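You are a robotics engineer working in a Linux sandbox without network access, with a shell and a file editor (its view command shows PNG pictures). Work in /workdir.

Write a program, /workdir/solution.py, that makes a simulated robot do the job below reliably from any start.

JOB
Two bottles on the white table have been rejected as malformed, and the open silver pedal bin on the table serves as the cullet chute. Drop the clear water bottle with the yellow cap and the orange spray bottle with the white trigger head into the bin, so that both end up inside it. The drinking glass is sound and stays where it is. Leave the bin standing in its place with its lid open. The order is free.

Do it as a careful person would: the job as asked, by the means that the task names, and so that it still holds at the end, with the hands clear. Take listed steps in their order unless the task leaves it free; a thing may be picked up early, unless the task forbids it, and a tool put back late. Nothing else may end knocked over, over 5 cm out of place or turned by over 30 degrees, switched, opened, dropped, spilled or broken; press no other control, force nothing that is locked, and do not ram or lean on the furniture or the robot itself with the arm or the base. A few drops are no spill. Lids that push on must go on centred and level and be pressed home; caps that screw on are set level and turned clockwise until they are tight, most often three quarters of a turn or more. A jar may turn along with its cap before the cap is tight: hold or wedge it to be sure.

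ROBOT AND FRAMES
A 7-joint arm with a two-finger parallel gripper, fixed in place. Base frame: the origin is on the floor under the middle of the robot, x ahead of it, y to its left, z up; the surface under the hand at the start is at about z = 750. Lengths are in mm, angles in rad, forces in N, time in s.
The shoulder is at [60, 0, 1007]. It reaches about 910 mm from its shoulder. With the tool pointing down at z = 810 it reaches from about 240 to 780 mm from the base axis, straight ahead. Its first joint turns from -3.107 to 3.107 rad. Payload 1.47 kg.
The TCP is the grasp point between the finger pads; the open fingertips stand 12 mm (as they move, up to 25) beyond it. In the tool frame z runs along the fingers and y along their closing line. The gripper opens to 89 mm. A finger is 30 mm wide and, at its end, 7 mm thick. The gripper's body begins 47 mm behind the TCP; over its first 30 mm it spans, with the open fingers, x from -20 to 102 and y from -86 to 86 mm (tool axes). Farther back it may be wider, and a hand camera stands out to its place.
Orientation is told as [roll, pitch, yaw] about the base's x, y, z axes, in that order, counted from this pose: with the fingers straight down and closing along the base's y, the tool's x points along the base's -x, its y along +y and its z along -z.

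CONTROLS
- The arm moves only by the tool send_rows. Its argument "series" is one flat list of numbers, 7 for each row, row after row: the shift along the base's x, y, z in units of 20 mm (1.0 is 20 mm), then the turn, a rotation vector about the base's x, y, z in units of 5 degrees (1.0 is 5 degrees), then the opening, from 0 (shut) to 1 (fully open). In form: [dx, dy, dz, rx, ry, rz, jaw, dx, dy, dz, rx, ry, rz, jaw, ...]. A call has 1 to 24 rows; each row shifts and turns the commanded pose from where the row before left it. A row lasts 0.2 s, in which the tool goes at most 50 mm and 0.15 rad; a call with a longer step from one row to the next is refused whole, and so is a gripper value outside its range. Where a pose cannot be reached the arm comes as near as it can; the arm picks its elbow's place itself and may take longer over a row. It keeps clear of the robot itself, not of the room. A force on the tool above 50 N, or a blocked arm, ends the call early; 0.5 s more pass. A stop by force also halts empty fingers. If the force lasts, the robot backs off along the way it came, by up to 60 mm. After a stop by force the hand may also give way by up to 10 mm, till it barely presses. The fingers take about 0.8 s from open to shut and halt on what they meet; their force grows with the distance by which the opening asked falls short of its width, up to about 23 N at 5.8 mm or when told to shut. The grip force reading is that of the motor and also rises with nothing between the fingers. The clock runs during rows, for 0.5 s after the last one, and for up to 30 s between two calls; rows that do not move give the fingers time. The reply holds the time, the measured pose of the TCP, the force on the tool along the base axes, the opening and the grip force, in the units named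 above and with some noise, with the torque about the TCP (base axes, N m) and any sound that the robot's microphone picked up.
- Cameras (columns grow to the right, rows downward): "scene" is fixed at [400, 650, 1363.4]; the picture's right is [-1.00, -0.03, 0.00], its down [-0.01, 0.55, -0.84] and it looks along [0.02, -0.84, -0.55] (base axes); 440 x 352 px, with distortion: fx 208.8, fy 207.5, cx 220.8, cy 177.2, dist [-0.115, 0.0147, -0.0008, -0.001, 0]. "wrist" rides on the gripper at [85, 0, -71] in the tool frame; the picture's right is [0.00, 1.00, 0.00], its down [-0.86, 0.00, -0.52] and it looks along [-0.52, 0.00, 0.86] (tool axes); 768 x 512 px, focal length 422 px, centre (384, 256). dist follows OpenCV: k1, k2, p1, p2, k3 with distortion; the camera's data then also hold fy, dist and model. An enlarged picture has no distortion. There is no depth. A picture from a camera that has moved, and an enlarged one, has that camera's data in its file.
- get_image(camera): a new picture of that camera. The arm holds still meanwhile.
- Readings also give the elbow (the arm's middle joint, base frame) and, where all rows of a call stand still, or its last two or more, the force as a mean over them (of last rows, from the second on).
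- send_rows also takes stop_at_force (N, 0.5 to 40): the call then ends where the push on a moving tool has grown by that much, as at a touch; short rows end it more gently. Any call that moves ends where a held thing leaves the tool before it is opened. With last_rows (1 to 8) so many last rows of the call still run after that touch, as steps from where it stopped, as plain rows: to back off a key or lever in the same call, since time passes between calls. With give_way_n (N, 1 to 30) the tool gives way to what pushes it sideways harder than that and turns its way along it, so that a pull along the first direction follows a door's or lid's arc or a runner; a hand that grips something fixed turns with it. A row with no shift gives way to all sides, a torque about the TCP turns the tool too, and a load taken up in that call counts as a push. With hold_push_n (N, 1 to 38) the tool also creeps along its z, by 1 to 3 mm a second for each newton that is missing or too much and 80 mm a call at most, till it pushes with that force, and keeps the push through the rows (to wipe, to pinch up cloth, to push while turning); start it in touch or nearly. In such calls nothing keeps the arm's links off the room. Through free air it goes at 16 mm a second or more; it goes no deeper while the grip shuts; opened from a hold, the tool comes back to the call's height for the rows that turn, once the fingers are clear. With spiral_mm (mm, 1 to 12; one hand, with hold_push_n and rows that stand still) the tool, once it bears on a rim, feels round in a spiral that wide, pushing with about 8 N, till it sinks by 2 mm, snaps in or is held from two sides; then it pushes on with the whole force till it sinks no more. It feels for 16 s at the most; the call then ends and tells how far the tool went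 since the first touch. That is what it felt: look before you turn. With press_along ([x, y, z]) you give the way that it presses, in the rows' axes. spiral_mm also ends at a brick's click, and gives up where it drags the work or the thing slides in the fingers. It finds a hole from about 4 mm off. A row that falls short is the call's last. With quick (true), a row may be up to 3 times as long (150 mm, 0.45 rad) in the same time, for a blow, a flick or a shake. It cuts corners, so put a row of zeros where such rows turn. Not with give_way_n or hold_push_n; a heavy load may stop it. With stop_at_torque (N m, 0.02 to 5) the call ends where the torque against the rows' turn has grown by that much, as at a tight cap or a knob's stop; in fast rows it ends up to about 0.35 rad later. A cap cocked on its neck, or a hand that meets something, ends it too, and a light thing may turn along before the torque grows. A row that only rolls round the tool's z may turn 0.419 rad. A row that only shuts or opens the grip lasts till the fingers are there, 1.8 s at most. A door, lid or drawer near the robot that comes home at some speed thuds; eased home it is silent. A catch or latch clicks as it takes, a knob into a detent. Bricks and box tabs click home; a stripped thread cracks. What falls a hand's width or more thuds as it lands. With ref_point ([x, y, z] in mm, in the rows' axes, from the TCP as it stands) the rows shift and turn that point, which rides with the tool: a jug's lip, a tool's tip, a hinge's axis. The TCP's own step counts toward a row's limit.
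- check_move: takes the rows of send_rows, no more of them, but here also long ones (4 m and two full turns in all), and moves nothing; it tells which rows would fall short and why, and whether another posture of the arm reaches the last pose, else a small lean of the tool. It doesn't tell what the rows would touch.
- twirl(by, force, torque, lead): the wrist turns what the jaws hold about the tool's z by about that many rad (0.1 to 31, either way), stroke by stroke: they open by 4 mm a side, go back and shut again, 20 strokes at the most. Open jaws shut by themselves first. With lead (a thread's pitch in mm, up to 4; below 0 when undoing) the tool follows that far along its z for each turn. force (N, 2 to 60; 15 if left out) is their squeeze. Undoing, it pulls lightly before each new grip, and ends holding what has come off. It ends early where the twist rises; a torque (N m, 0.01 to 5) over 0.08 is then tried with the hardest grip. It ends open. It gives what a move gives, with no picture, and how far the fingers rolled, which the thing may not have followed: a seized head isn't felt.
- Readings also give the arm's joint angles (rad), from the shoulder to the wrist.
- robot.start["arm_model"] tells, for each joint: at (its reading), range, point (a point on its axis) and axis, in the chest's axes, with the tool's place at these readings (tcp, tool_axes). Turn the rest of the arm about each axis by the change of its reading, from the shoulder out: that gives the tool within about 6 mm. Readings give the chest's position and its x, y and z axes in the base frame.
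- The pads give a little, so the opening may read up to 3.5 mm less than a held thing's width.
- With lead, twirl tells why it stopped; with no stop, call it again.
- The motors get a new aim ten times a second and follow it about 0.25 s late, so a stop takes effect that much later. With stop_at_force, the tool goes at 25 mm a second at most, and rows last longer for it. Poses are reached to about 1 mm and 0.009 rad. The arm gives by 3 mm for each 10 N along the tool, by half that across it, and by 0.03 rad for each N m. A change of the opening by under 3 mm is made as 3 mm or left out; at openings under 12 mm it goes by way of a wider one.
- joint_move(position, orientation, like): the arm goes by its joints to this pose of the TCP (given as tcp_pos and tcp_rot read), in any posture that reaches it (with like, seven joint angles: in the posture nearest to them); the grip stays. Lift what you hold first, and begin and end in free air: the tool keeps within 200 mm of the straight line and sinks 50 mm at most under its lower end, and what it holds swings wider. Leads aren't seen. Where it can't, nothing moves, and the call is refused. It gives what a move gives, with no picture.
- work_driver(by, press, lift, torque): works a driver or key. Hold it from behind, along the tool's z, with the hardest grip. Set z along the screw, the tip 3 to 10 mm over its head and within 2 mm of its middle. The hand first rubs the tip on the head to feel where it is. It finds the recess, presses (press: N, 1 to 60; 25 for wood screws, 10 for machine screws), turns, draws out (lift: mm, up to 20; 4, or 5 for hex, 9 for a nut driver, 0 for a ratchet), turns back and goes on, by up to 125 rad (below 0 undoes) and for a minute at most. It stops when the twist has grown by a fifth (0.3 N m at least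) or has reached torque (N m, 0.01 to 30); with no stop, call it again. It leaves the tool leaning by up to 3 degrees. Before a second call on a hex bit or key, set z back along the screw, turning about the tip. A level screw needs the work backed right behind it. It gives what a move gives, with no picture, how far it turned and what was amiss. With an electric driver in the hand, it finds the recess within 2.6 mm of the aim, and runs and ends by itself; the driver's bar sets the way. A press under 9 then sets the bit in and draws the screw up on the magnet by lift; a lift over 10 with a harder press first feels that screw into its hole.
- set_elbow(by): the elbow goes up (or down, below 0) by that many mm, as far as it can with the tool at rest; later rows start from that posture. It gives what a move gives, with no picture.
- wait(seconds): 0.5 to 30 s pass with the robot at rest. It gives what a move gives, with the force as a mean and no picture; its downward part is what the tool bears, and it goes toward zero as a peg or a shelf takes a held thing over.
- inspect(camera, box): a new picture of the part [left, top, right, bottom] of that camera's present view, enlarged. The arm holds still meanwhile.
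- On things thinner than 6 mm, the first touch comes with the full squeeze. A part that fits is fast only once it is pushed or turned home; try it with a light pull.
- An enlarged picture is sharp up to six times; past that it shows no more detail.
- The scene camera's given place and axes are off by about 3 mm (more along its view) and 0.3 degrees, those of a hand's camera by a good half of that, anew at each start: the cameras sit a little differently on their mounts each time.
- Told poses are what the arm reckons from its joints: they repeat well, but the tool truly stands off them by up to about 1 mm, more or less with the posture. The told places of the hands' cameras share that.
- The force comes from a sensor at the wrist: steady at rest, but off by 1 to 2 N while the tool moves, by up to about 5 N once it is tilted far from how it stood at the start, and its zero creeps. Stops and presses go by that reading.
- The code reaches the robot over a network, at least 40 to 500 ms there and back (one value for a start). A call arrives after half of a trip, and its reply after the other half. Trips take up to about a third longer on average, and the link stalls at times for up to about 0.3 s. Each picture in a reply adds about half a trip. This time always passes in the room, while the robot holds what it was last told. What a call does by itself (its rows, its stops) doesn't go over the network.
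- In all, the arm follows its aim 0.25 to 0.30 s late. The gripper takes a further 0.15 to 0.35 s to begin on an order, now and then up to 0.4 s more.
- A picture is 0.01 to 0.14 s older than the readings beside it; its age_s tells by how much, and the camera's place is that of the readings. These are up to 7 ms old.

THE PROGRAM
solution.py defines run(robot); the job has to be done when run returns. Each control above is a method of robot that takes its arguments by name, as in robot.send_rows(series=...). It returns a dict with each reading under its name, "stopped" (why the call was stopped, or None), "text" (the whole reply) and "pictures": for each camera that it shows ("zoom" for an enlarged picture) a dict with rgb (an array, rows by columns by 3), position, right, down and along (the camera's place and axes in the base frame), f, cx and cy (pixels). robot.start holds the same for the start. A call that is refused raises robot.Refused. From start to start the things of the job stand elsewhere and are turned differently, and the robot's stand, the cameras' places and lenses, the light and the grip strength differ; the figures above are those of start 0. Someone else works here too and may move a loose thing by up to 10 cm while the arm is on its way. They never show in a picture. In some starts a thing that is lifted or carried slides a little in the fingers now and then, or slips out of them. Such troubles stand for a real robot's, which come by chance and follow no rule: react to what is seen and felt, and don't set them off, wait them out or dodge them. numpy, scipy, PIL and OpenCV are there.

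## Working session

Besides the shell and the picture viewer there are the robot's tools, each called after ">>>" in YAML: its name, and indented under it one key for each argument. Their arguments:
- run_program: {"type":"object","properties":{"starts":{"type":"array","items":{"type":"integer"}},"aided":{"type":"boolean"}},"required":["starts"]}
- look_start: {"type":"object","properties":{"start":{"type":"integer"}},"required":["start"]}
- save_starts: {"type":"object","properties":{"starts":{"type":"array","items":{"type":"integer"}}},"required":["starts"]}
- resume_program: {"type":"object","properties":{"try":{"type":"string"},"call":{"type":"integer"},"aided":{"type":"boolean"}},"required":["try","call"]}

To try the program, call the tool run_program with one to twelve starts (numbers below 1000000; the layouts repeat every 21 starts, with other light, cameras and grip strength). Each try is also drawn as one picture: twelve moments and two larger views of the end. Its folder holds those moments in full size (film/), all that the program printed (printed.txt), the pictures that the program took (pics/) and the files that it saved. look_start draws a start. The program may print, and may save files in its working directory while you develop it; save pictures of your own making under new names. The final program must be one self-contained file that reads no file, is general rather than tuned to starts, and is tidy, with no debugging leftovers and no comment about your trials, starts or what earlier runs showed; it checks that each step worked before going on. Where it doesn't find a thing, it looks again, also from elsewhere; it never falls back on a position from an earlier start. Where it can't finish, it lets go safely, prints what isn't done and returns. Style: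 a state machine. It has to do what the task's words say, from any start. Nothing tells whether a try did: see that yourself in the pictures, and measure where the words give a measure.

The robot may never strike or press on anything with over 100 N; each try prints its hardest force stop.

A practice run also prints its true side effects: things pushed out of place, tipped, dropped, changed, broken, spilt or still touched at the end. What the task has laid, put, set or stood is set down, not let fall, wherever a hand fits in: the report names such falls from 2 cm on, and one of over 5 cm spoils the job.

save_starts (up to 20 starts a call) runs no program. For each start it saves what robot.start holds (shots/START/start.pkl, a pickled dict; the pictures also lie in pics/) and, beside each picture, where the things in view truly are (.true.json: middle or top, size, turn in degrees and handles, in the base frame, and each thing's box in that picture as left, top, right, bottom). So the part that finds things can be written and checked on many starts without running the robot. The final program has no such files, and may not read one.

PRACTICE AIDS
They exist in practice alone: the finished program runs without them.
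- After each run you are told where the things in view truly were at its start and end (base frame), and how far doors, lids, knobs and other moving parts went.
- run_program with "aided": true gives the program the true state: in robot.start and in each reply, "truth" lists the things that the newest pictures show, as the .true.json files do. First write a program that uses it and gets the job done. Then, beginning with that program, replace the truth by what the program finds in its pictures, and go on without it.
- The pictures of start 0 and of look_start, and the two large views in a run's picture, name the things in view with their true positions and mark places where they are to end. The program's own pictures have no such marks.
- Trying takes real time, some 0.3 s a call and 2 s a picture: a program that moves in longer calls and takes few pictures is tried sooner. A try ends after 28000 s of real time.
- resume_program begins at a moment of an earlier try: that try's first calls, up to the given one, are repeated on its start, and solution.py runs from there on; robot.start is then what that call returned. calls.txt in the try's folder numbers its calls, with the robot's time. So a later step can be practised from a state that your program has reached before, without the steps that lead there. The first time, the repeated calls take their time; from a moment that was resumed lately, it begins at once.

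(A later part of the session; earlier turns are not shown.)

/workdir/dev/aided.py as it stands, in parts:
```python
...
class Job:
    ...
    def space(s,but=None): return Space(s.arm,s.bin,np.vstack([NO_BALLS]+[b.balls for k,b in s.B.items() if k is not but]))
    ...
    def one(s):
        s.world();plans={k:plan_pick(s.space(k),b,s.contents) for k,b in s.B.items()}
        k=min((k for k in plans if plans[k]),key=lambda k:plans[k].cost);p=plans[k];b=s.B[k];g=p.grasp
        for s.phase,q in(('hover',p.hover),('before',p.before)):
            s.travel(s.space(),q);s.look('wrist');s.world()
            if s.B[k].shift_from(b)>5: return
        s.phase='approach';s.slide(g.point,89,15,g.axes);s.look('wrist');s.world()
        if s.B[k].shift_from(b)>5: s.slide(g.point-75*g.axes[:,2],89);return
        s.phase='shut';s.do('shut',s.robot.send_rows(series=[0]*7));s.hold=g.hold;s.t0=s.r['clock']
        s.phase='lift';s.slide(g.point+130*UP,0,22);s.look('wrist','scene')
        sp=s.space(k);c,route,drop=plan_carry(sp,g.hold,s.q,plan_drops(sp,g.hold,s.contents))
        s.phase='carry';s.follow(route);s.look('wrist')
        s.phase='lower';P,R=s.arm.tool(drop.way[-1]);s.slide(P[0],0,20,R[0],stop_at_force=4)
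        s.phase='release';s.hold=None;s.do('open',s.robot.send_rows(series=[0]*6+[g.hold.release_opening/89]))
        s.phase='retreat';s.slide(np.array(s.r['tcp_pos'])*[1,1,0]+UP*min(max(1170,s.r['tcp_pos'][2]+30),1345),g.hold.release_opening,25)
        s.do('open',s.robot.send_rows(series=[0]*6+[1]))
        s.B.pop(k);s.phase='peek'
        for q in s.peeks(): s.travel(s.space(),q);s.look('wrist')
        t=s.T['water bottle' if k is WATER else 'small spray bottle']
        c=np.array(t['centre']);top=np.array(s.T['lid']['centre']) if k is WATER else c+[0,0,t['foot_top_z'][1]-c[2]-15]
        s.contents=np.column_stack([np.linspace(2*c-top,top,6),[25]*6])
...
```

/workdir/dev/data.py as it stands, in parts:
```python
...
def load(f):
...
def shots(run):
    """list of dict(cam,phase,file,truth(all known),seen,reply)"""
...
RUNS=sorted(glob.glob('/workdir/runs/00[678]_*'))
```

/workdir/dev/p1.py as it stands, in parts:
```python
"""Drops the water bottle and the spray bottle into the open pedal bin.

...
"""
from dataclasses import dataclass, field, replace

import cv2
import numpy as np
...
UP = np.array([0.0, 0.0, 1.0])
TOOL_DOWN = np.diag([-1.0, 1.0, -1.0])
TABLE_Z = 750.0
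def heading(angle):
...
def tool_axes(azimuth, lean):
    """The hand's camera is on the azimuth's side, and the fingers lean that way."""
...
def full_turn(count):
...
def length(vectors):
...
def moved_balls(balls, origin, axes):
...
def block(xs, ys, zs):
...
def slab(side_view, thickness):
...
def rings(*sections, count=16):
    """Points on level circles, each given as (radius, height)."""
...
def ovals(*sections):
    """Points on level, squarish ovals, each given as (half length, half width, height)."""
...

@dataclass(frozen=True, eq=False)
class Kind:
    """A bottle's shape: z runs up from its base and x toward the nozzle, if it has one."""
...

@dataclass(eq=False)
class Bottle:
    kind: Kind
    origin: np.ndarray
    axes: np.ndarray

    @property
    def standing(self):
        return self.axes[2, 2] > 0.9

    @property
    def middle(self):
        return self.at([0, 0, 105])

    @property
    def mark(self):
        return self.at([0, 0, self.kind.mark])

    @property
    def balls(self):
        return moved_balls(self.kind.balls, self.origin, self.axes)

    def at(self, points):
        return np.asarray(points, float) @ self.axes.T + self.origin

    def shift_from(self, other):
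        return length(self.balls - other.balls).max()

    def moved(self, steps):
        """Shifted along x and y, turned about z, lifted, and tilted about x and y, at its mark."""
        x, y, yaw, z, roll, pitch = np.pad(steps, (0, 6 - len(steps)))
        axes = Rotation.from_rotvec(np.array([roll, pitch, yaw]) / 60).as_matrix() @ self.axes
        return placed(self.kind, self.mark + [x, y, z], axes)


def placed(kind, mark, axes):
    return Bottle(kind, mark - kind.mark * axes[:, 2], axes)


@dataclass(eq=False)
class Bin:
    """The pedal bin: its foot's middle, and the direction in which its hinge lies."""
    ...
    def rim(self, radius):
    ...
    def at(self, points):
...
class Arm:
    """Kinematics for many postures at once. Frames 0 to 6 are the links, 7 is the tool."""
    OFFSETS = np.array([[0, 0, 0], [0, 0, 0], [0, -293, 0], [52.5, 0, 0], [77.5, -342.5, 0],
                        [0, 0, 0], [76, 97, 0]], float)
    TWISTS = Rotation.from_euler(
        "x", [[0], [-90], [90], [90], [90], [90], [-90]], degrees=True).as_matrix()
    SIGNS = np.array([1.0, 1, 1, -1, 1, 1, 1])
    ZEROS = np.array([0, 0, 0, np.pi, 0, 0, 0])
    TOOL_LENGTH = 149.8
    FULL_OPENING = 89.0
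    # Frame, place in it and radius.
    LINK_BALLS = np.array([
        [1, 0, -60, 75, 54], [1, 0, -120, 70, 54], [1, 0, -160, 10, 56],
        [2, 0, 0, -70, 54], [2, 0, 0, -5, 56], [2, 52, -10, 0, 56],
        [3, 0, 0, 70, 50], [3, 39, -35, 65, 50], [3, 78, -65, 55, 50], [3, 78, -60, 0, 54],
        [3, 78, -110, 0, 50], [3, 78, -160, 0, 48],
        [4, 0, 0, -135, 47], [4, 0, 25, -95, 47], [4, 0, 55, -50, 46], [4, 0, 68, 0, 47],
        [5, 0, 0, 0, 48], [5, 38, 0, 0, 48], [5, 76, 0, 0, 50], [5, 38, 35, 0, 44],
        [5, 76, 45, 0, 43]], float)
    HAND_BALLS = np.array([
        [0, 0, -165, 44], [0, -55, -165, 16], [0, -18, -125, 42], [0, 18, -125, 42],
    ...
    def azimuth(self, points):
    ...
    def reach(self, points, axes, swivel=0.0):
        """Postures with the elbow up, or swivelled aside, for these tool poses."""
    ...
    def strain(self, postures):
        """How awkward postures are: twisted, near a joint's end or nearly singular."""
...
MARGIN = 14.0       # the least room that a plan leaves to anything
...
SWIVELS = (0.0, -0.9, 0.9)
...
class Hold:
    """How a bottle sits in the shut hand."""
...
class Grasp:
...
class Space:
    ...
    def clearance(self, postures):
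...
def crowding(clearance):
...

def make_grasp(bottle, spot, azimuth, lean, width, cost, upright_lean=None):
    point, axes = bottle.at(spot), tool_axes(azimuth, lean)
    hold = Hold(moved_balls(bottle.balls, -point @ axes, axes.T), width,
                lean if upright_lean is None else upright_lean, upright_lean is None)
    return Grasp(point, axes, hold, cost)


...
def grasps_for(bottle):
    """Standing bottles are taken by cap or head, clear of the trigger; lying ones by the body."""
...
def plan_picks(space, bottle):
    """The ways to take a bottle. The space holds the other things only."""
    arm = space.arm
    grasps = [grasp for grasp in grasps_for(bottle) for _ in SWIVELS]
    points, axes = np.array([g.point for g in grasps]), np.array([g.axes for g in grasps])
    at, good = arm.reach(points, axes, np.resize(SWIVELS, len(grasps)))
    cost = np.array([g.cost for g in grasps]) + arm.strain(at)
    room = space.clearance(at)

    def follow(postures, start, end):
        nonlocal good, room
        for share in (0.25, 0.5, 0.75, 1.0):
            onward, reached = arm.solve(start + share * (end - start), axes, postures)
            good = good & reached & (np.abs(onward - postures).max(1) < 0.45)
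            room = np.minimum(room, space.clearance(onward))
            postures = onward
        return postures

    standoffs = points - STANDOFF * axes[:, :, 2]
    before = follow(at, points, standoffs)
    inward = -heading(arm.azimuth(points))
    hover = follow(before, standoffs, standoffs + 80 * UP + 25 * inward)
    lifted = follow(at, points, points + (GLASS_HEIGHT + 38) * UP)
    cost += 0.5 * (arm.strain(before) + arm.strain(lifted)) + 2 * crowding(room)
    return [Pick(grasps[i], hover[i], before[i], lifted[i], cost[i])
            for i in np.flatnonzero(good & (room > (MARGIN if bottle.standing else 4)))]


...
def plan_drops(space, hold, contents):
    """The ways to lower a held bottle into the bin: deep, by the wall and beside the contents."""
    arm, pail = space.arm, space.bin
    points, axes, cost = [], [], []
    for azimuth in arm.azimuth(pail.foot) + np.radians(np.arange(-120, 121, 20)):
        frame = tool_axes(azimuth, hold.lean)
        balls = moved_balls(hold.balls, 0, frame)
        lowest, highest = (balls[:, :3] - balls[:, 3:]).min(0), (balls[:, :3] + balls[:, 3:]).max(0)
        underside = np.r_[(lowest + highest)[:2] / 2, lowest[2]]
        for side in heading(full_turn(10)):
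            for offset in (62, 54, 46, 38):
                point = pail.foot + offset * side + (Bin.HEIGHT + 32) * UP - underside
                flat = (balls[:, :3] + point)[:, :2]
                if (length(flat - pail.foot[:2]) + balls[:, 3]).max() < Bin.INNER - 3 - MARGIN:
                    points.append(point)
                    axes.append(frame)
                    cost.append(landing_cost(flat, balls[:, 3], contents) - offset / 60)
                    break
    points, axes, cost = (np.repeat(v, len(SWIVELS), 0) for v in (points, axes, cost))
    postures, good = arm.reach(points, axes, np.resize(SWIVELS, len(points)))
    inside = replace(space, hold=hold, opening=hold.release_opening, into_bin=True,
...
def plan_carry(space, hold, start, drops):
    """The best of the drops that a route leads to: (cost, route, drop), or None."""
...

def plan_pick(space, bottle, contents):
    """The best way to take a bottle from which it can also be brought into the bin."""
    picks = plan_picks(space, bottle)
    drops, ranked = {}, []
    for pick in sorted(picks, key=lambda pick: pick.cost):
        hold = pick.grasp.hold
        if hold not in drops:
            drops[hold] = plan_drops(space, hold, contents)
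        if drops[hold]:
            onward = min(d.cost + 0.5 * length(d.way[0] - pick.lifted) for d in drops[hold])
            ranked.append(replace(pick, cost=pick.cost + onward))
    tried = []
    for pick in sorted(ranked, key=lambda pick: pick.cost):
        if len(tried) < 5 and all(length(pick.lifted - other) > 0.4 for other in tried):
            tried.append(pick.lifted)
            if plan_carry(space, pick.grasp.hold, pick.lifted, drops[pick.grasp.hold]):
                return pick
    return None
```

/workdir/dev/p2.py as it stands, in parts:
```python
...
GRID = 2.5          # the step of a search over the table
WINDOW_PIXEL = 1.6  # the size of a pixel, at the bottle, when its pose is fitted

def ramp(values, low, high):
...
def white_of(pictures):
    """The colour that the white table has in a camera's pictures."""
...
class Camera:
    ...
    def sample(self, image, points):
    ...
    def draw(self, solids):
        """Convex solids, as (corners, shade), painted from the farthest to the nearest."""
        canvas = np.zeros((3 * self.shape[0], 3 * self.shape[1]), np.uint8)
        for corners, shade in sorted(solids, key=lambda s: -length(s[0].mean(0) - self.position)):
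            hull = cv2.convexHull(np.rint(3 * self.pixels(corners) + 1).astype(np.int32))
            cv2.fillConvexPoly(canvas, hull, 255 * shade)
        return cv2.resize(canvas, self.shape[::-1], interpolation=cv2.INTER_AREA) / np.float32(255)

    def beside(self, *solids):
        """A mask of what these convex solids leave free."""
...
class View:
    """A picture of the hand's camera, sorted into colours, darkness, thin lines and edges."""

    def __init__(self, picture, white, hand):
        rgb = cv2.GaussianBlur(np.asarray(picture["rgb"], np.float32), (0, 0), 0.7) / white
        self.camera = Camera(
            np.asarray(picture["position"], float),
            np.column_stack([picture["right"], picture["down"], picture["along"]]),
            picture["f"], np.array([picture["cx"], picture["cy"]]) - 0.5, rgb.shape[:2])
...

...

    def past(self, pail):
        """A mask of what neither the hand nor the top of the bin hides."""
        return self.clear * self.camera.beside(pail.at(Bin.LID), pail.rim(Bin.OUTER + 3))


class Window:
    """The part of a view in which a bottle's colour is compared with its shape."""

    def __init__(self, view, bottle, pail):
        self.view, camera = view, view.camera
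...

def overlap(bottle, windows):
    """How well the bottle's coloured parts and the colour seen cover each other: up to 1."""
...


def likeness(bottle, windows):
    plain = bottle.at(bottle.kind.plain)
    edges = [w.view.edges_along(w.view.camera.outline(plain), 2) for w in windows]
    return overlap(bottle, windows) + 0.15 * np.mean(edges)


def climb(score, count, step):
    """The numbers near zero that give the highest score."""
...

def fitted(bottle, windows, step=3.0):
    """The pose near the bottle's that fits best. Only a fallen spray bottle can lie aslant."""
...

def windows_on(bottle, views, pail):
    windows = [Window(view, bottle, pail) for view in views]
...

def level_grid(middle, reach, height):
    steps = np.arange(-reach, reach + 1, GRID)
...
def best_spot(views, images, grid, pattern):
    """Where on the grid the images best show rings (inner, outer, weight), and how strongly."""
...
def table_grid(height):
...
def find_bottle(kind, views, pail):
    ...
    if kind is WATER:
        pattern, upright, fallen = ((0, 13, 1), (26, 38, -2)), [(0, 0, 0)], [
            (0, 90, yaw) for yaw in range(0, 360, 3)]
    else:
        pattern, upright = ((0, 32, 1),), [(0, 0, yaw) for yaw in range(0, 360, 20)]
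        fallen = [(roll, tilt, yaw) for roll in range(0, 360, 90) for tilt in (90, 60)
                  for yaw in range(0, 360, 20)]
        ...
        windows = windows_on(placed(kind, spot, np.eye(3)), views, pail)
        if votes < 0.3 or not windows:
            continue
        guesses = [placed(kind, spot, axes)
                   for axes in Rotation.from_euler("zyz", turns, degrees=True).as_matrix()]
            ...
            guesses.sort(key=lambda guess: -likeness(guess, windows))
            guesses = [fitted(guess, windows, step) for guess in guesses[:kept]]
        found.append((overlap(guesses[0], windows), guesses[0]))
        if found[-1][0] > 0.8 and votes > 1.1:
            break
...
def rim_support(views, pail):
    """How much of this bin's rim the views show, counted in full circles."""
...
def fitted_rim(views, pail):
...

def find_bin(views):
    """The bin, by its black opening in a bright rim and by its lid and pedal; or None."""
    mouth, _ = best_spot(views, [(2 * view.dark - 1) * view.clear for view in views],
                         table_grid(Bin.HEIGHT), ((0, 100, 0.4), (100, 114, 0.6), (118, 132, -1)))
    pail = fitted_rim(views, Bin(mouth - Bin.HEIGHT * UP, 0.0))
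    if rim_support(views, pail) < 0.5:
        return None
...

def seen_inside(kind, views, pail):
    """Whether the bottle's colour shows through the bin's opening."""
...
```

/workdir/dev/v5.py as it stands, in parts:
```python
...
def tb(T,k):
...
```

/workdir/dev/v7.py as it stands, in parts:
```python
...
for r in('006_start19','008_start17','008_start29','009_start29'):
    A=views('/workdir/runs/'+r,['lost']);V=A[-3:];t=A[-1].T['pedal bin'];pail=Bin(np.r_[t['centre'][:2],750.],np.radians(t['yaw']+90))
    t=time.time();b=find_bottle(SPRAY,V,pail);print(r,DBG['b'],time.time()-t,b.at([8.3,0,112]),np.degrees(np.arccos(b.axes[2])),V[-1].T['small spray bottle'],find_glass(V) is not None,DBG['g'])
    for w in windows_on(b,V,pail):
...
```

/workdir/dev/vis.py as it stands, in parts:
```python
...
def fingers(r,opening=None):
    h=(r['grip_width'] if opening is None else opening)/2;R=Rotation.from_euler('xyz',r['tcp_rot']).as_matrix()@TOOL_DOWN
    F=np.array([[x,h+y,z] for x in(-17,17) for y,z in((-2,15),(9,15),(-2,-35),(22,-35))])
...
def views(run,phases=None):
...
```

View /workdir/dev/a.png

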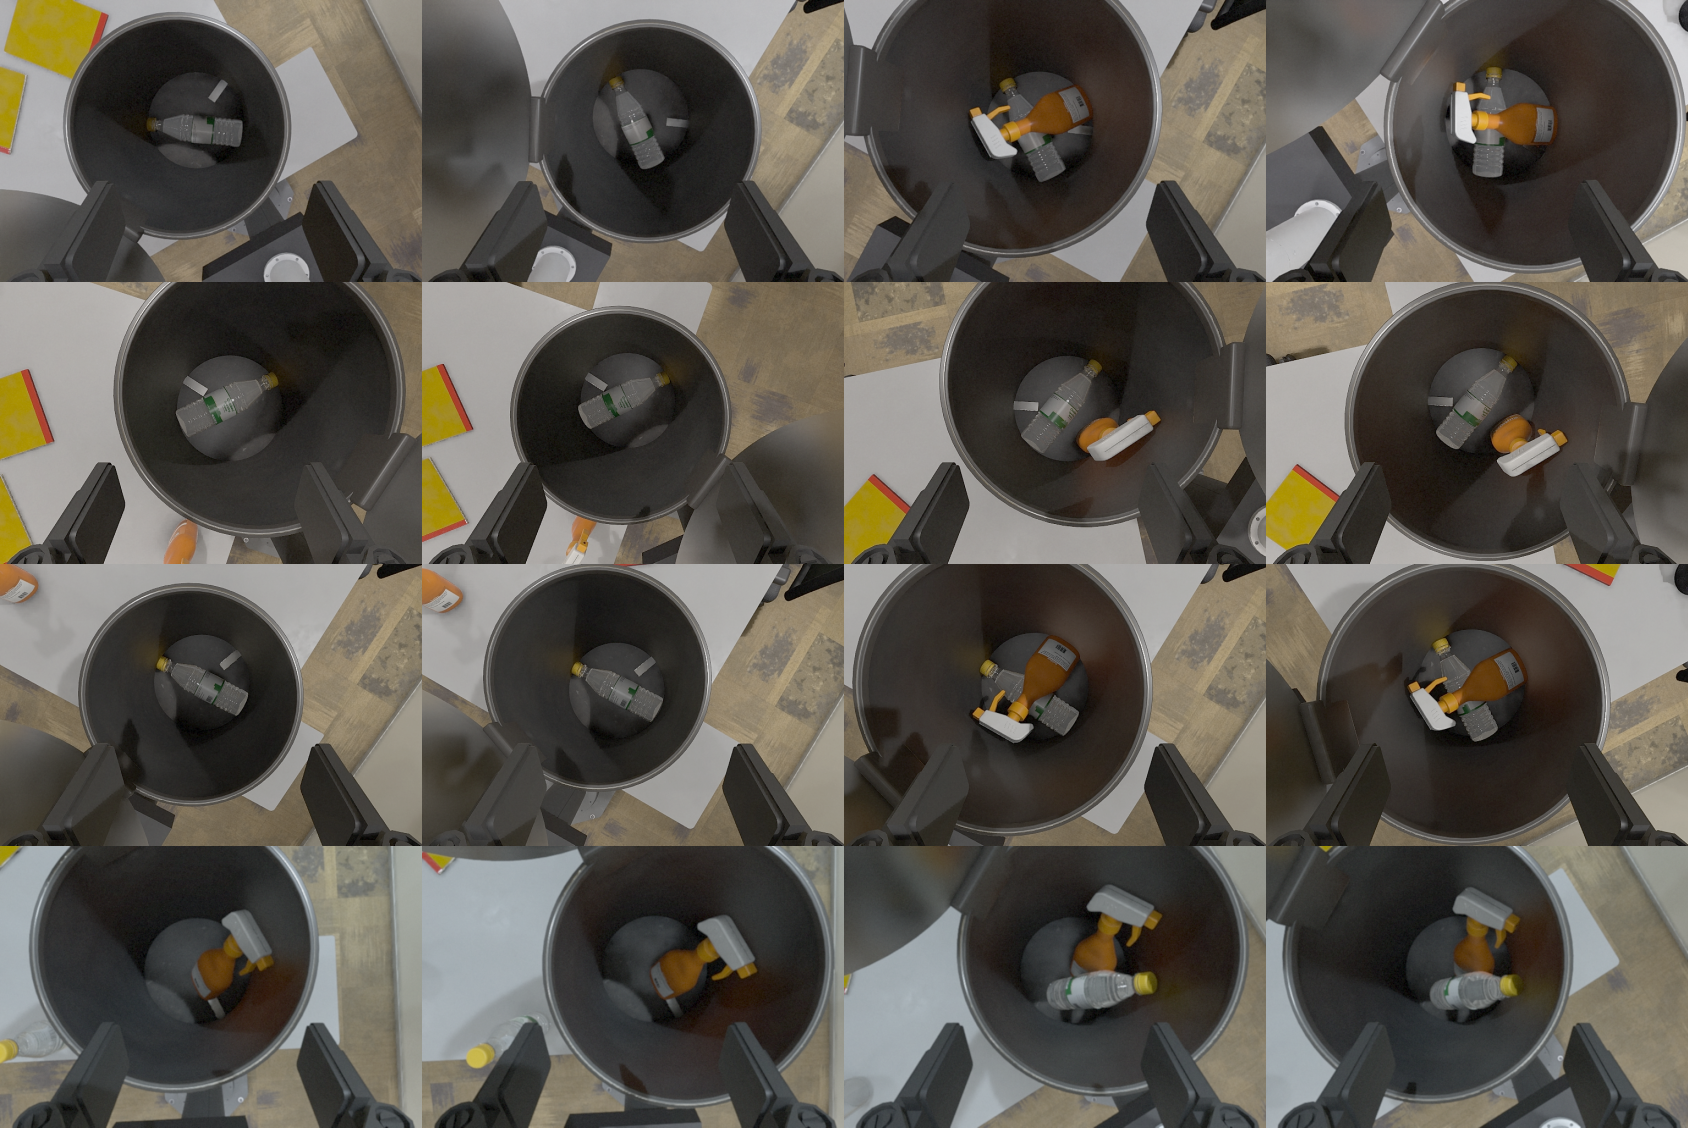

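```bash
cd /workdir/dev && python - <<'E'
s=open('p1.py').read()
s=s.replace("from dataclasses import dataclass, field, replace\n","from dataclasses import dataclass, field, replace\nfrom enum import Enum, auto\n")
a=s.index("@dataclass(frozen=True, eq=False)\nclass Kind");b=s.index("@dataclass(eq=False)\nclass Bottle")
s=s[:a]+'''class Part:
    """A convex part of a bottle, and how much of the bottle's colour it shows."""

    def __init__(self, corners, shade, anchor=None):
        self.corners, self.shade = corners, shade
        self.anchor = corners.mean(0) if anchor is None else anchor     # sets what hides what


@dataclass(frozen=True, eq=False)
class Kind:
    """A bottle's shape: z runs up from its base and x toward the nozzle, if it has one."""
    name: str
    colour: str
    mark: float         # the height of the coloured part by which it is spotted
    parts: list
    plain: np.ndarray   # the part that shows by its outline only
    balls: np.ndarray


def label(side, shade):
    bend = np.array([[-32, 15], [-17, 24], [0, 26], [17, 24], [32, 15]])
    return [Part(np.array([[x, side * y, z] for x, y in (a, b) for z in (10, 58)]), shade,
                 np.array([(a - b)[1] / 50, side * (b - a)[0] / 50, 34]))
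            for a, b in zip(bend, bend[1:])]


WATER = Kind(
    "water bottle", "yellow", 209,
    parts=[Part(rings((15.2, 201), (15.2, 216)), 1)],
    plain=rings((30, 2), (32, 12), (32, 140), (26, 168), (14, 192)),
    balls=np.array([[0, 0, 24, 36], [0, 0, 55, 34], [0, 0, 85, 34], [0, 0, 115, 34],
                    [0, 0, 145, 33], [0, 0, 175, 24], [0, 0, 202, 20]], float))
SPRAY = Kind(
    "spray bottle", "orange", 75,
    parts=[Part(ovals((38, 23, 0), (41, 26, 18), (41, 26, 75)), 1, 34 * UP),
           Part(ovals((41, 26, 75), (34, 22, 94), (21, 17, 119), (13, 13, 137)), 1),
           Part(rings((13.5, 137), (13, 192)), 1),
           Part(rings((16, 163), (16, 180)), 1),
           Part(block((45, 58), (-8, 8), (204, 220)), 1),
           Part(slab([(33, 196), (45, 180), (43, 157), (39, 157)], 12), 1),
           Part(slab([(45, 223), (45, 199), (-20, 193), (-37, 193), (-30, 223)], 25), 0),
           Part(slab([(-20, 193), (-37, 193), (-39, 180)], 25), 0),
           *label(-1, 0), *label(1, 0.8)],
    plain=slab([(45, 223), (45, 199), (-39, 180), (-30, 223)], 24),
    balls=np.array(
        [[x, 0, z, 30] for x in (-16, 16) for z in (22, 50, 78)]
        + [[-9, 0, 108, 26], [9, 0, 108, 26], [0, 0, 140, 18], [0, 0, 170, 20], [-20, 0, 198, 26],
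           [5, 0, 208, 21], [30, 0, 208, 21], [49, 0, 212, 14], [39, 0, 180, 13],
           [40, 0, 160, 12]], float))


'''+s[b:]

a=s.index("def make_grasp");b=s.index("@dataclass(eq=False)\nclass Pick")
s=s[:a]+'''def make_grasp(bottle, point, axes, width, lean, cost):
    balls = moved_balls(bottle.balls, -point @ axes, axes.T)
    return Grasp(point, axes, Hold(balls, width, lean, bottle.standing), cost)


def carried_along(grasp, bottle, moved, cost=0.0):
    """The grasp as it would be if it moved with the bottle."""
    turn = moved.axes @ bottle.axes.T
    return Grasp(moved.origin + turn @ (grasp.point - bottle.origin), turn @ grasp.axes,
                 grasp.hold, grasp.cost + cost)


def standing_grasps(bottle):
    """By the cap, or by the sides of the spray head and clear of the trigger."""
    grasps = []
    for lean in np.radians([0, 15, 30, 45, 60, 72, 84]):
        if bottle.kind is WATER:
            width, spots = 31, [(0, [0, 0, 207])]
            turns = [(angle, 0) for angle in full_turn(24)]
        else:
            ahead = np.interp(lean, [0.5, 0.8, 1.3], [0, 11, 20])
            width, spots = 24, [(0, [-2, 0, 212]), (np.pi, [ahead, 0, 212])]
            # Jaws that come askew turn the head into line as they shut.
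            turns = [(angle, 5 * abs(angle)) for angle in np.radians([0, -15, 15, -30, 30])]
        for side, spot in spots:
            grasp = make_grasp(bottle, bottle.at(spot), bottle.axes @ tool_axes(side, lean), width,
                               lean, 2 * max(lean - 0.9, 0) + spot[0] / 40)
            grasps += [carried_along(grasp, bottle, bottle.turned([0, 0, angle]), cost)
                       for angle, cost in turns]
    return grasps


def fallen_grasps(bottle):
    """By the body. The end on the camera's side is the upper one over the bin."""
    grasps = []
    for head_first in (False, True):
        frame = bottle.axes * ([1, -1, -1] if head_first else 1)
        side = np.arctan2(-frame[2, 1], -frame[2, 0])
        width, back, heights = 63, 4, (100, 125, 70)
        if bottle.kind is SPRAY:
            quarters = round(side / (np.pi / 2))
            side, heights = quarters * np.pi / 2, (64, 48)
            width, back = (82, 2) if quarters % 2 else (52, 12)
        if width == 82 and not head_first:
            continue    # the spray head would not pass between the open jaws
        for height in heights:
            point = bottle.at([0, 0, height]) - back * frame @ heading(side)
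            for slant in np.radians([0, -15, 15, -30, 30, 42]):
                lean = np.pi / 2 + slant
                grasp = make_grasp(bottle, point, frame @ tool_axes(side, lean), width,
                                   np.clip(1.35, lean - 0.5, lean),
                                   3 * abs(slant) + abs(height - 100) / 20)
                gaps = (length(Arm.HAND_BALLS[:, None, :3] - grasp.hold.balls[:, :3])
                        - Arm.HAND_BALLS[:, 3:] - grasp.hold.balls[:, 3])
                if gaps.min() > -4:
                    grasps.append(grasp)
    return grasps


'''+s[b:]
s=s.replace("grasps = [grasp for grasp in grasps_for(bottle) for _ in SWIVELS]","grasps = standing_grasps(bottle) if bottle.standing else fallen_grasps(bottle)\n    grasps = [grasp for grasp in grasps for _ in SWIVELS]")
s=s.replace('''    def moved(self, steps):
        """Shifted along x and y, turned about z, lifted, and tilted about x and y, at its mark."""
        x, y, yaw, z, roll, pitch = np.pad(steps, (0, 6 - len(steps)))
        axes = Rotation.from_rotvec(np.array([roll, pitch, yaw]) / 60).as_matrix() @ self.axes
        return placed(self.kind, self.mark + [x, y, z], axes)
''','''    def turned(self, turn, shift=0.0):
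        return placed(self.kind, self.mark + shift,
                      Rotation.from_rotvec(turn).as_matrix() @ self.axes)
''')
s=s.replace('''                point = pail.foot + offset * side + (Bin.HEIGHT + 32) * UP - underside
''','''                point = pail.mouth + offset * side + 32 * UP - underside
''')
s=s.replace('''        underside = np.r_[(lowest + highest)[:2] / 2, lowest[2]]
''','''        hand = moved_balls(Arm.HAND_BALLS, -35 * UP, frame)
        underside = np.r_[(lowest + highest)[:2] / 2, min(lowest[2], *(hand[:, 2] - hand[:, 3]))]
''')
s=s.replace("for offset in (62, 54, 46, 38):","for offset in (62, 54, 46, 38) if hold.hanging else (30, 15, 0):")
a=s.index("def plan_pick(space")
s=s[:a]+'''@dataclass(eq=False)
class Plan:
    bottle: Bottle
    pick: Pick
    route: np.ndarray
    drop: Drop


def plan_bottle(space, bottle, contents):
    """The best way to take a bottle and bring it into the bin, or None."""
    drops, ranked = {}, []
    for pick in plan_picks(space, bottle):
        hold = pick.grasp.hold
        if hold not in drops:
            drops[hold] = plan_drops(space, hold, contents)
        if drops[hold]:
            onward = min(d.cost + 0.5 * length(d.way[0] - pick.lifted) for d in drops[hold])
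            ranked.append(replace(pick, cost=pick.cost + onward))
    tried = []
    for pick in sorted(ranked, key=lambda pick: pick.cost):
        if len(tried) < 5 and all(length(pick.lifted - other) > 0.4 for other in tried):
            tried.append(pick.lifted)
            carry = plan_carry(space, pick.grasp.hold, pick.lifted, drops[pick.grasp.hold])
            if carry:
                return Plan(bottle, pick, *carry[1:])
    return None


def plan_views(space, start, target, eyes, count):
    """Up to count postures, well apart, with the camera at one of the eyes and on the target."""
    arm = space.arm
    choices = [(eye, turn, swivel) for eye in eyes for turn in (0, -0.5, 0.5, -1, 1)
               for swivel in SWIVELS]
    eyes, turns, swivels = (np.array(column) for column in zip(*choices))
    azimuths, sights = arm.azimuth(target) + turns, target - eyes
    leans = Arm.SIGHT + np.arctan2((sights * heading(azimuths)).sum(1), -sights[:, 2])
    axes = np.array([tool_axes(*angles) for angles in zip(azimuths, leans)])
    postures, good = arm.reach(eyes - axes @ Arm.EYE, axes, swivels)
    room = space.clearance(postures)
    costs = np.where(good & (room > MARGIN + 6),
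                     arm.strain(postures) + 2 * crowding(room) + np.abs(turns), np.inf)
    chosen = []
    while len(chosen) < count and np.isfinite(costs).any():
        best = np.argmin(costs + 0.7 * length(postures - start))
        start, apart = postures[best], length((eyes - eyes[best])[:, :2])
        chosen.append(start)
        costs += np.where(apart < 20, np.inf, 6 * (1 - apart / (apart.max() + 1)))
    return chosen

'''
s=s.replace('''    FULL_OPENING = 89.0
''','''    FULL_OPENING = 89.0
    EYE = np.array([85.0, 0.0, -71.0])
    SIGHT = 0.44    # the lean at which what lies under the camera shows just over the fingertips
''')
open('p1.py','w').write(s)

s=open('p2.py').read()
s=s.replace('''        """Convex solids, as (corners, shade), painted from the farthest to the nearest."""''','''        """Convex solids, as (corners, shade), painted one over the other."""''')
s=s.replace("in sorted(solids, key=lambda s: -length(s[0].mean(0) - self.position)):","in solids:")
a=s.index("def overlap");b=s.index("def likeness")
s=s[:a]+'''def overlap(bottle, windows, if_unseen=0.0):
    """How well the bottle's coloured parts and the colour seen cover each other: up to 1."""
    solids = [(bottle.at(part.corners), part.shade) for part in bottle.kind.parts]
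    anchors = bottle.at([part.anchor for part in bottle.kind.parts])
    both, either = 40.0 * if_unseen, 40.0
    for window in windows:
        far_to_near = np.argsort(-length(anchors - window.camera.position))
        drawn = window.camera.draw([solids[i] for i in far_to_near]) * window.clear
        both += np.minimum(drawn, window.seen).sum()
        either += np.maximum(drawn, window.seen).sum()
    return both / either


'''+s[b:]
s=s.replace("    return overlap(bottle, windows) + 0.15 * np.mean(edges)","    return overlap(bottle, windows) + 0.15 * sum(edges) / max(len(edges), 1)")
a=s.index("def fitted(");b=s.index("def windows_on")
s=s[:a]+'''def fitted(bottle, windows, step=3.0, aslant=False):
    """The pose near the bottle's that fits best: slid over the table, or also tilted and raised."""
    def moved(steps):
        x, y, yaw, z, roll, pitch = np.pad(steps, (0, 6 - len(steps)))
        return bottle.turned(np.array([roll, pitch, yaw]) / 60, [x, y, z])
    count = 6 if aslant else 2 if bottle.kind is WATER and bottle.standing else 3
    return moved(climb(lambda steps: likeness(moved(steps), windows), count, step))


'''+s[b:]
s=s.replace('''def level_grid''','''def bottle_moved(view, bottle, pail):
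    """Whether a view speaks against the bottle's being where it was found."""
    windows = windows_on(bottle, [view], pail)
    if overlap(bottle, windows, if_unseen=1.0) > 0.6:
        return False
    nearest = fitted(bottle, windows)
    DBG['m']=overlap(nearest, windows),nearest.shift_from(bottle)
    return overlap(nearest, windows) < 0.45 or nearest.shift_from(bottle) > 12


def level_grid''')
s=s.replace('''        if votes < 0.3 or not windows:
            continue
''','''        if votes < needed:
            continue
''')
s=s.replace('''        pattern, upright, fallen = ((0, 13, 1), (26, 38, -2)), [(0, 0, 0)], [
            (0, 90, yaw) for yaw in range(0, 360, 3)]
    else:
        pattern, upright = ((0, 32, 1),), [(0, 0, yaw) for yaw in range(0, 360, 20)]
''','''        # It takes the votes of two views to tell how high the cap is.
        pattern, needed = ((0, 13, 1), (26, 38, -2)), 1.2
        upright, fallen = [(0, 0, 0)], [(0, 90, yaw) for yaw in range(0, 360, 2)]
    else:
        pattern, needed = ((0, 32, 1),), 0.6
        upright = [(0, 0, yaw) for yaw in range(0, 360, 20)]
''')
s=s.replace("guesses = [fitted(guess, windows, step) for guess in guesses[:kept]]","guesses = [fitted(guess, windows, step, kind is SPRAY and turns is fallen)\n                       for guess in guesses[:kept]]")
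s=s.replace("if found[-1][0] > 0.8 and votes > 1.1:","if found[-1][0] > 0.75:")
s=s.replace('''def find_bin(views):
    """The bin, by its black opening in a bright rim and by its lid and pedal; or None."""
    mouth, _ = best_spot(views, [(2 * view.dark - 1) * view.clear for view in views],
                         table_grid(Bin.HEIGHT), ((0, 100, 0.4), (100, 114, 0.6), (118, 132, -1)))
    pail = fitted_rim(views, Bin(mouth - Bin.HEIGHT * UP, 0.0))
''','''def likeliest_rim(views, grid):
    mouth, _ = best_spot(views, [(2 * view.dark - 1) * view.clear for view in views], grid,
                         ((0, 100, 0.4), (100, 114, 0.6), (118, 132, -1)))
    return fitted_rim(views, Bin(mouth - Bin.HEIGHT * UP, 0.0))


def bin_moved(view, pail):
    """Whether a view shows the rim somewhere else than where it was found."""
    seen = likeliest_rim([view], level_grid(pail.foot, 260, pail.mouth[2]))
    return (length(seen.foot - pail.foot) > 12
            and rim_support([view], seen) > rim_support([view], fitted_rim([view], pail)) + 0.25)


def find_bin(views):
    """The bin, by its black opening in a bright rim and by its lid and pedal; or None."""
    pail = likeliest_rim(views, table_grid(Bin.HEIGHT))
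''')
a=s.index("def seen_inside")
s=s[:a]+'''def in_opening(view, pail):
    return view.past(pail, rim=False) * (1 - view.camera.beside(pail.rim(Bin.INNER - 6)))


def seen_inside(kind, views, pail):
    """Whether the bottle's colour shows through the bin's opening."""
    DBG['a']=[int(((view.colours[kind.colour] * in_opening(view, pail)) > 0.5).sum()) for view in views]
    return any((view.colours[kind.colour] * in_opening(view, pail) > 0.5).sum() > 50
               for view in views)


def find_top(kind, views, pail):
    """The cap or head of a bottle in the bin, at the height where two views agree; or None."""
    tops = [(view.colours["yellow"] if kind is WATER else ramp(view.grey, 0.35, 0.45))
            * in_opening(view, pail) for view in views]
    best, top = 0.3, None
    for height in np.arange(Bin.FLOOR + 20, Bin.HEIGHT + 90, 6) if len(views) > 1 else ():
        grid = level_grid(pail.foot, Bin.INNER, TABLE_Z + height)
        seen = [view.camera.sample(image, grid) for view, image in zip(views, tops)]
        agreed = np.min(seen, 0)
        score = agreed.sum() / (np.max(seen, 0).sum() + 20)
        if score > best:
            best, top = score, np.average(grid.reshape(-1, 3), 0, agreed.ravel())
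    return top


def balls_in_bin(kind, top, pail):
    """Balls for a bottle whose foot is on the bin's floor, across from its top if it leans."""
    floor, outward = pail.foot + Bin.FLOOR * UP, (top - pail.foot) * [1, 1, 0]
    slant = np.sqrt(max(205 ** 2 - (top - floor)[2] ** 2, 0))
    foot = floor + 30 * UP + outward * (1 - slant / (length(outward) + 20))
    radii = [36, 36, 34, 32, 28, 22 if kind is WATER else 48]
    return np.column_stack([np.linspace(foot, top - 10 * UP, len(radii)), radii])

DBG={}
'''
s=s.replace('''    def past(self, pail):
        """A mask of what neither the hand nor the top of the bin hides."""
        return self.clear * self.camera.beside(pail.at(Bin.LID), pail.rim(Bin.OUTER + 3))
''','''    def past(self, pail):
        """A mask of what neither the hand nor the top of the bin hides."""
        return self.clear * self.camera.beside(pail.at(Bin.LID), pail.rim(Bin.OUTER + 3))

    def into(self, pail):
        """A mask of what shows through the bin's opening."""
        return (self.clear * self.camera.beside(pail.at(Bin.LID))
                * (1 - self.camera.beside(pail.rim(Bin.INNER - 6))))
''')
a=s.index("def in_opening");b=s.index("def seen_inside");s=s[:a]+s[b:]
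s=s.replace("in_opening(view, pail)","view.into(pail)")
s=s.replace('''@dataclass(eq=False)
class Camera:''','''def camera_offset(pictures):
    """How far the camera sits to the right of its told place: the fingers must look alike."""
    lower_halves = [np.asarray(p["rgb"], np.float32)[round(p["cy"]):].mean(2) for p in pictures]
    slopes = [np.gradient(np.log(cv2.GaussianBlur(half, (0, 0), 1.5) + 10), axis=1)
              for half in lower_halves]
    steady = np.median(slopes, 0)
    shift = max(range(-50, 51), key=lambda by: -(steady * np.roll(steady[:, ::-1], by, 1)).sum())
    middle = (steady.shape[1] + shift) / 2
    return (pictures[0]["cx"] - middle) * FINGER_DEPTH / pictures[0]["f"]


@dataclass(eq=False)
class Camera:''')
s=s.replace("WINDOW_PIXEL = 1.6 ","FINGER_DEPTH = 95.0 # how far the fingers are ahead of the camera\nWINDOW_PIXEL = 1.6 ")
s=s.replace('''    def __init__(self, picture, white, hand):''','''    def __init__(self, picture, white, hand, offset=0.0):''')
s=s.replace('''            np.asarray(picture["position"], float),''','''            picture["position"] + offset * np.asarray(picture["right"]),''')
open('p2.py','w').write(s)
E
cat > v6.py <<'E'
from v5 import *
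for r in RUNS:
    A=views(r);V=[v for v in A if v.phase=='survey'];t=A[-1].T['pedal bin'];pail=Bin(np.r_[t['centre'][:2],750.],np.radians(t['yaw']+90))
    off=camera_offset([load(v.s['file']) for v in A[:4]]);out='';lat=[]
    for i,v in enumerate(A):
        if v.phase in('before','approach'):
            nxt=[x for x in A[i:] if x.phase=='approach'][0]
            if length(np.subtract(nxt.s['reply']['tcp_pos'],v.T['water bottle']['centre'])[:2])<20:
                b=tb(v.T,WATER);f=fitted(b,windows_on(b,[v],pail));lat.append((b.origin-f.origin)@v.camera.axes[:,0])
        if v.phase in('hover','before','carry','approach') and bin_moved(v,pail): out+=' BINMOVED'+v.s['file'][-14:]
        if v.phase=='carry': out+=' det%d'%bin_moved(v,Bin(pail.foot+[30,30,0],0))
        if v.phase=='peek' and A[i-1].phase=='peek':
            P=[A[i-1],v];a=[];T=v.T
            for k in(WATER,SPRAY):
                ok=seen_inside(k,P,pail);out+=f" {k.name[0]}{DBG['a']}"
                ref=np.array(T['lid']['centre']) if k is WATER else np.r_[T['small spray bottle']['centre'][:2],T['small spray bottle']['foot_top_z'][1]]
                if ok: top=find_top(k,P,pail);out+=f"{(top-ref).round().astype(int)}" if top is not None else 'None'
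    print(r[-2:],round(off,1),np.round(lat,1),out)
E
python v6.py; python v7.py
```

```text
t0 -0.3 [-1.8 -1.3]  det1 w[0, 0] s[1440, 4231][-1  0 -7] det1 w[1551, 1035][ 1 -3  2] s[2793, 1947][-14  35 -43]
19 1.3 [2.4 2.7]  det1 w[1619, 1610][-1  4  8] s[19, 0]
t2 -0.4 [-0.6 -0.5]  det1 w[0, 0] s[7408, 10585][  8  25 -19] det1 w[1137, 1076][-2 -1 -4] s[9980, 10115][-56  62 -91]
t8 0.3 [1.2 1.1]  det1 w[1642, 1063][0 2 2] s[3, 0] det0 w[1513, 1561][-1  1  2] s[2595, 3640][-40   7 -13]
10 0.7 [2.5 3.1]  det0 w[0, 0] s[6661, 6175][-26 -12 -11] det1 w[934, 781][-1  4  9] s[12334, 7474][-15   3 -32]
11 -1.3 [-2.4 -2.6]  det1 w[1478, 1721][ 4  0 14] s[0, 11] det0 w[1495, 1707][2 0 2] s[3061, 3330][-33 -22  -7]
t3 -0.6 [-0.2 -0.4]  det1 w[1514, 1569][-2 -2  8] s[0, 46] det1 w[1502, 1581][-2 -2  8] s[2184, 3180][-42   1  -7]
t4 -0.1 [1.3 0.5]  det1 w[1061, 1632][ 1  1 -4] s[0, 25] det1 w[1612, 1584][1 0 2] s[3560, 2861][-39  23 -13]
t5 0.0 [0.4 0.5]  det1 w[0, 0] s[2750, 517][-2 -1 -1] det1 w[1157, 1629][1 0 2] s[1505, 715][-35   0  -7]
t6 1.1 [3.5 3. ]  det1 w[1033, 1708][0 2 8] s[0, 20] det0 w[1497, 1711][0 2 8] s[6780, 5826][-54  54 -31]
t7 -0.7 [-2.3 -2.3]  det1 w[0, 0] s[1070, 1236][ 0 -3 -1] det1 w[1490, 1677][ 1 -3  2] s[3650, 1527][-26  -3  -1]
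t9 -1.3 [-0.9 -1.1]  det1 w[57, 200]None s[94, 56]None det0 w[320, 399][ 0 -3  7] s[15057, 11839][-52  25 -46]
12 -0.4 [0.7 0.9]  det1 w[0, 0] s[7154, 1160][ 0  2 -7] det1 w[1100, 1999][ 1  1 -4] s[962, 5640][-31  25 -19]
13 2.1 [2.8 2.9]  det1 w[1450, 1217][1 4 2] s[0, 1] det1 w[1893, 1306][-1  4  1] s[8271, 12916][-18  62 -61]
14 -0.8 [-1.6 -0.6]  det1 w[0, 0] s[15467, 7895][ 33 -25 -40] det1 w[1432, 1270][1 2 2] s[9383, 14992][-19  16 -59]
15 -0.7 [-0.4  0. ]  det1 w[382, 328][ -8   3 -92] s[81, 38][  26 -489 -151] det0 w[474, 609][0 3 2] s[15467, 19466][-70   8 -47]
16 0.1 [1.  0.7]  det1 w[0, 0] s[3308, 1142][ 0 -2 -7] det0 w[1670, 1313][-1 -2 -4] s[2938, 1357][ 18   6 -43]
17 1.2 [-1.  -0.7]  det1 w[1595, 1600][ 0 -1  2] s[2, 8]
18 0.8 [1.1 1.3]  det1 w[320, 189][-6  4 12] s[14, 50] det1 w[265, 298][-3  6 18] s[5898, 4861][  5   4 -13]
20 -0.9 [-2.2 -3. ]  det1 w[0, 0] s[7123, 3096][  0  -1 -13] det0 w[1823, 1830][ 1 -2  2] s[4590, 5368][ 20  35 -19]
23 -0.9 [-1.5 -1.3]  det1 w[0, 0] s[8029, 5359][ 1  5 -1] det1 w[1065, 1105][-3 -2  2] s[8323, 4955][ -9  49 -61]
25 -0.1 [-0.3 -0.5]  det1 w[1063, 1667][-1 -2  2] s[0, 2] det1 w[1645, 1613][-1 -2  2] s[9821, 4244][-43  22 -19]
29 0.0 [1.1 1. ]  det1 w[1618, 1064][-2  0 -4] s[15, 0]
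40 0.3 [0.8 0.8]  det1 w[1639, 1631][0 1 8] s[11, 10] det0 w[1643, 1623][-1  0  2] s[3276, 6627][-39   2  -7]
006_start19 ([0.29, 0.87], 1.89) 3.567776918411255 [ 683.86 -379.52  779.84] [ 90.85 171.64  98.31] {'name': 'small spray bottle', 'centre': [691.0, -387.0, 772.0], 'size': [99.0, 52.0, 225.0], 'yaw': -1.0, 'tilt': 95, 'foot_top_z': [735.0, 809.0]} True 1.3975346Traceback (most recent call last):
  File "/workdir/dev/v7.py", line 7, in <module>
    d=w.camera.draw([(b.at(c),s) for c,s in SPRAY.solids])*w.clear
                                            ^^^^^^^^^^^^
AttributeError: 'Kind' object has no attribute 'solids'
```

```bash
cd /workdir/dev && cat > v8.py <<'E'
from v5 import *
R=[]
for r in RUNS:
    A=views(r);t=A[-1].T['pedal bin'];pail=Bin(np.r_[t['centre'][:2],750.],np.radians(t['yaw']+90))
    off=camera_offset([load(v.s['file']) for v in A[:4]]);off2=camera_offset([load(v.s['file']) for v in A if v.s['reply']['grip_width']>85])
    for i,v in enumerate(A):
        if v.phase=='approach' and length(np.subtract(v.s['reply']['tcp_pos'],v.T['water bottle']['centre'])[:2])<20:
            b=tb(v.T,WATER);f=fitted(b,windows_on(b,[v],pail));lat=(b.origin-f.origin)@v.camera.axes[:,0]
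            l=A[i+1];tool=np.subtract(l.T['lid']['centre'],l.s['reply']['tcp_pos'])@l.camera.axes[:,0]
            R.append([off,off2,lat,tool,lat-tool])
R=np.array(R);print(R.T,np.std(R[:,4]),np.std(R[:,4]-R[:,0]),np.polyfit(R[:,0],R[:,4],1))
E
python v8.py; sed -i 's/\[(b.at(c),s) for c,s in SPRAY.solids\]/[(b.at(p.corners),p.shade) for p in sorted(SPRAY.parts,key=lambda p:-length(b.at(p.anchor)-w.camera.position))]/' v7.py; python v7.py
```

```text
[[-0.34  1.35 -0.45  0.34  0.67 -1.35 -0.56 -0.11  0.    1.12 -0.67 -1.35 -0.45  2.14 -0.79 -0.67  0.11  1.24  0.79 -0.9  -0.9  -0.11  0.    0.34]
 [-0.34  1.35 -0.34  0.34  0.67 -1.35 -0.56 -0.11  0.    1.01 -0.67 -1.35 -0.56  2.14 -0.79 -0.67  0.    1.24  0.9  -0.9  -0.79 -0.11  0.11  0.34]
 [-1.29  2.71 -0.54  1.13  3.05 -2.59 -0.42  0.47  0.48  2.99 -2.28 -1.07  0.9   2.88 -0.56  0.04  0.73 -0.74  1.35 -2.99 -1.26 -0.54  0.95  0.82]
 [-0.64  0.11  0.36 -0.35  0.29  0.2  -0.12  0.06  0.34  0.77  0.51 -0.34 -0.13  0.04 -1.1  -0.51  0.05  0.28 -0.94  0.3   0.05  1.12 -0.29 -0.08]
 [-0.66  2.6  -0.9   1.49  2.76 -2.79 -0.3   0.41  0.14  2.22 -2.79 -0.73  1.03  2.85  0.55  0.55  0.68 -1.02  2.29 -3.29 -1.31 -1.66  1.24  0.89]] 1.7387555975977564 1.2720754520140471 [1.43 0.21]
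006_start19 ([0.29, 0.87], 1.89) 4.893563985824585 [ 683.86 -379.52  779.84] [ 90.85 171.64  98.31] {'name': 'small spray bottle', 'centre': [691.0, -387.0, 772.0], 'size': [99.0, 52.0, 225.0], 'yaw': -1.0, 'tilt': 95, 'foot_top_z': [735.0, 809.0]} True 1.3975346
008_start17 ([0.49, 0.88], 1.77) 6.750671148300171 [814.38 461.53 796.87] [168.48  79.09  86.33] {'name': 'small spray bottle', 'centre': [817.0, 460.0, 795.0], 'size': [99.0, 52.0, 225.0], 'yaw': -125.0, 'tilt': 83, 'foot_top_z': [730.0, 859.0]} True 1.3616755
008_start29 ([0.4, 0.87], 1.99) 4.2988927364349365 [637.01 535.04 828.51] [ 90.11 147.8   57.8 ] {'name': 'small spray bottle', 'centre': [636.0, 534.0, 828.0], 'size': [99.0, 52.0, 225.0], 'yaw': 96.0, 'tilt': 58, 'foot_top_z': [745.0, 911.0]} False 0.45703235
009_start29 ([0.4, 0.82], 2.73) 5.671558141708374 [717.55 387.26 770.89] [91.28  3.78 93.55] {'name': 'small spray bottle', 'centre': [716.0, 387.0, 772.0], 'size': [99.0, 52.0, 225.0], 'yaw': -101.0, 'tilt': 95, 'foot_top_z': [735.0, 809.0]} True 1.6105105
```

```bash
cd /workdir/dev && python - <<'E'
from vis import *
for r in RUNS:
    S=[s for s in shots(r) if s['cam']=='wrist'];s=S[2];p=load(s['file']);x=s['reply'];R=Rotation.from_euler('xyz',x['tcp_rot']).as_matrix()@TOOL_DOWN
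    l=[s for s in S if s['phase']=='lift' and s['reply']['grip_width']>28][0];q=load(l['file']);v=View(q,white_of([load(s['file']) for s in S[1:4]]),[]);y=v.colours['yellow'][380:440]
    print(r[-2:],np.subtract(p['position'],x['tcp_pos'])@R,np.array(p['right'])@R,p['cx'],p['f'],round(camera_offset([load(s['file']) for s in S[:4]]),2),round(camera_offset([load(s['file']) for s in S if s['phase'] in('lift','carry') and s['reply']['grip_width']>28]),2),round((383.5-np.average(np.arange(250,520),weights=y.sum(0)[250:520]))*95/422,2))
E
```

```text
t0 [ 85.57   0.85 -71.34] [-0.  1. -0.] 384.0 422.3 -0.34 -0.34 2.61
19 [ 85.73  -1.42 -71.  ] [-0.  1.  0.] 384.0 422.3 1.35 1.35 1.17
t2 [ 84.64  -0.11 -72.12] [ 0.  1. -0.] 384.0 422.3 -0.45 -0.45 -0.78
t8 [ 85.06  -1.01 -71.32] [ 0.  1. -0.] 384.0 422.3 0.34 0.34 0.15
10 [ 85.07  -2.06 -71.6 ] [ 0.  1. -0.] 384.0 422.3 0.67 0.79 0.83
11 [ 86.76  -1.39 -70.55] [0. 1. 0.] 384.0 422.3 -1.35 -1.57 -1.92
t3 [ 84.85   0.23 -72.19] [ 0.  1. -0.] 384.0 422.3 -0.56 -0.56 -0.03
t4 [ 86.46  -0.87 -70.59] [ 0.  1. -0.] 384.0 422.3 -0.11 -0.11 0.02
t5 [ 86.53   1.02 -70.03] [-0.  1.  0.] 384.0 422.3 0.0 0.0 -0.08
t6 [ 84.64  -0.19 -72.59] [-0.  1.  0.] 384.0 422.3 1.12 1.12 1.33
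t7 [ 85.64   1.04 -71.72] [ 0.  1. -0.] 384.0 422.3 -0.67 -0.67 -0.78
t9 [ 84.54   0.56 -73.33] [-0.  1. -0.] 384.0 422.3 -1.35 -1.35 -0.82
12 [ 86.96   0.38 -70.92] [-0.  1. -0.] 384.0 422.3 -0.45 -0.56 -0.81
13 [ 84.66  -1.17 -72.56] [ 0.  1. -0.] 384.0 422.3 2.14 2.25 2.4
14 [ 85.53  -1.23 -71.06] [ 0.01  1.   -0.  ] 384.0 422.3 -0.79 -0.67 -0.83
15 [ 85.76  -1.36 -71.27] [-0.  1.  0.] 384.0 422.3 -0.67 -0.67 -0.85
16 [ 86.25   0.62 -69.73] [0. 1. 0.] 384.0 422.3 0.11 0.11 0.66
17 [ 84.7    1.22 -71.44] [ 0.  1. -0.] 384.0 422.3 1.24 1.24 1.26
18 [ 85.57  -1.06 -71.2 ] [-0.  1.  0.] 384.0 422.3 0.79 0.9 0.84
20 [ 85.78   1.65 -70.46] [-0.  1.  0.] 384.0 422.3 -0.9 -0.9 0.21
23 [ 85.01  -0.19 -71.99] [-0.  1. -0.] 384.0 422.3 -0.9 -0.79 -1.01
25 [ 85.55   0.97 -70.89] [-0.  1. -0.] 384.0 422.3 -0.11 -0.11 0.02
29 [ 84.57  -0.01 -72.2 ] [-0.  1. -0.] 384.0 422.3 0.0 0.11 0.04
40 [ 86.33   1.27 -69.97] [-0.  1.  0.] 384.0 422.3 0.34 0.45 0.48
```

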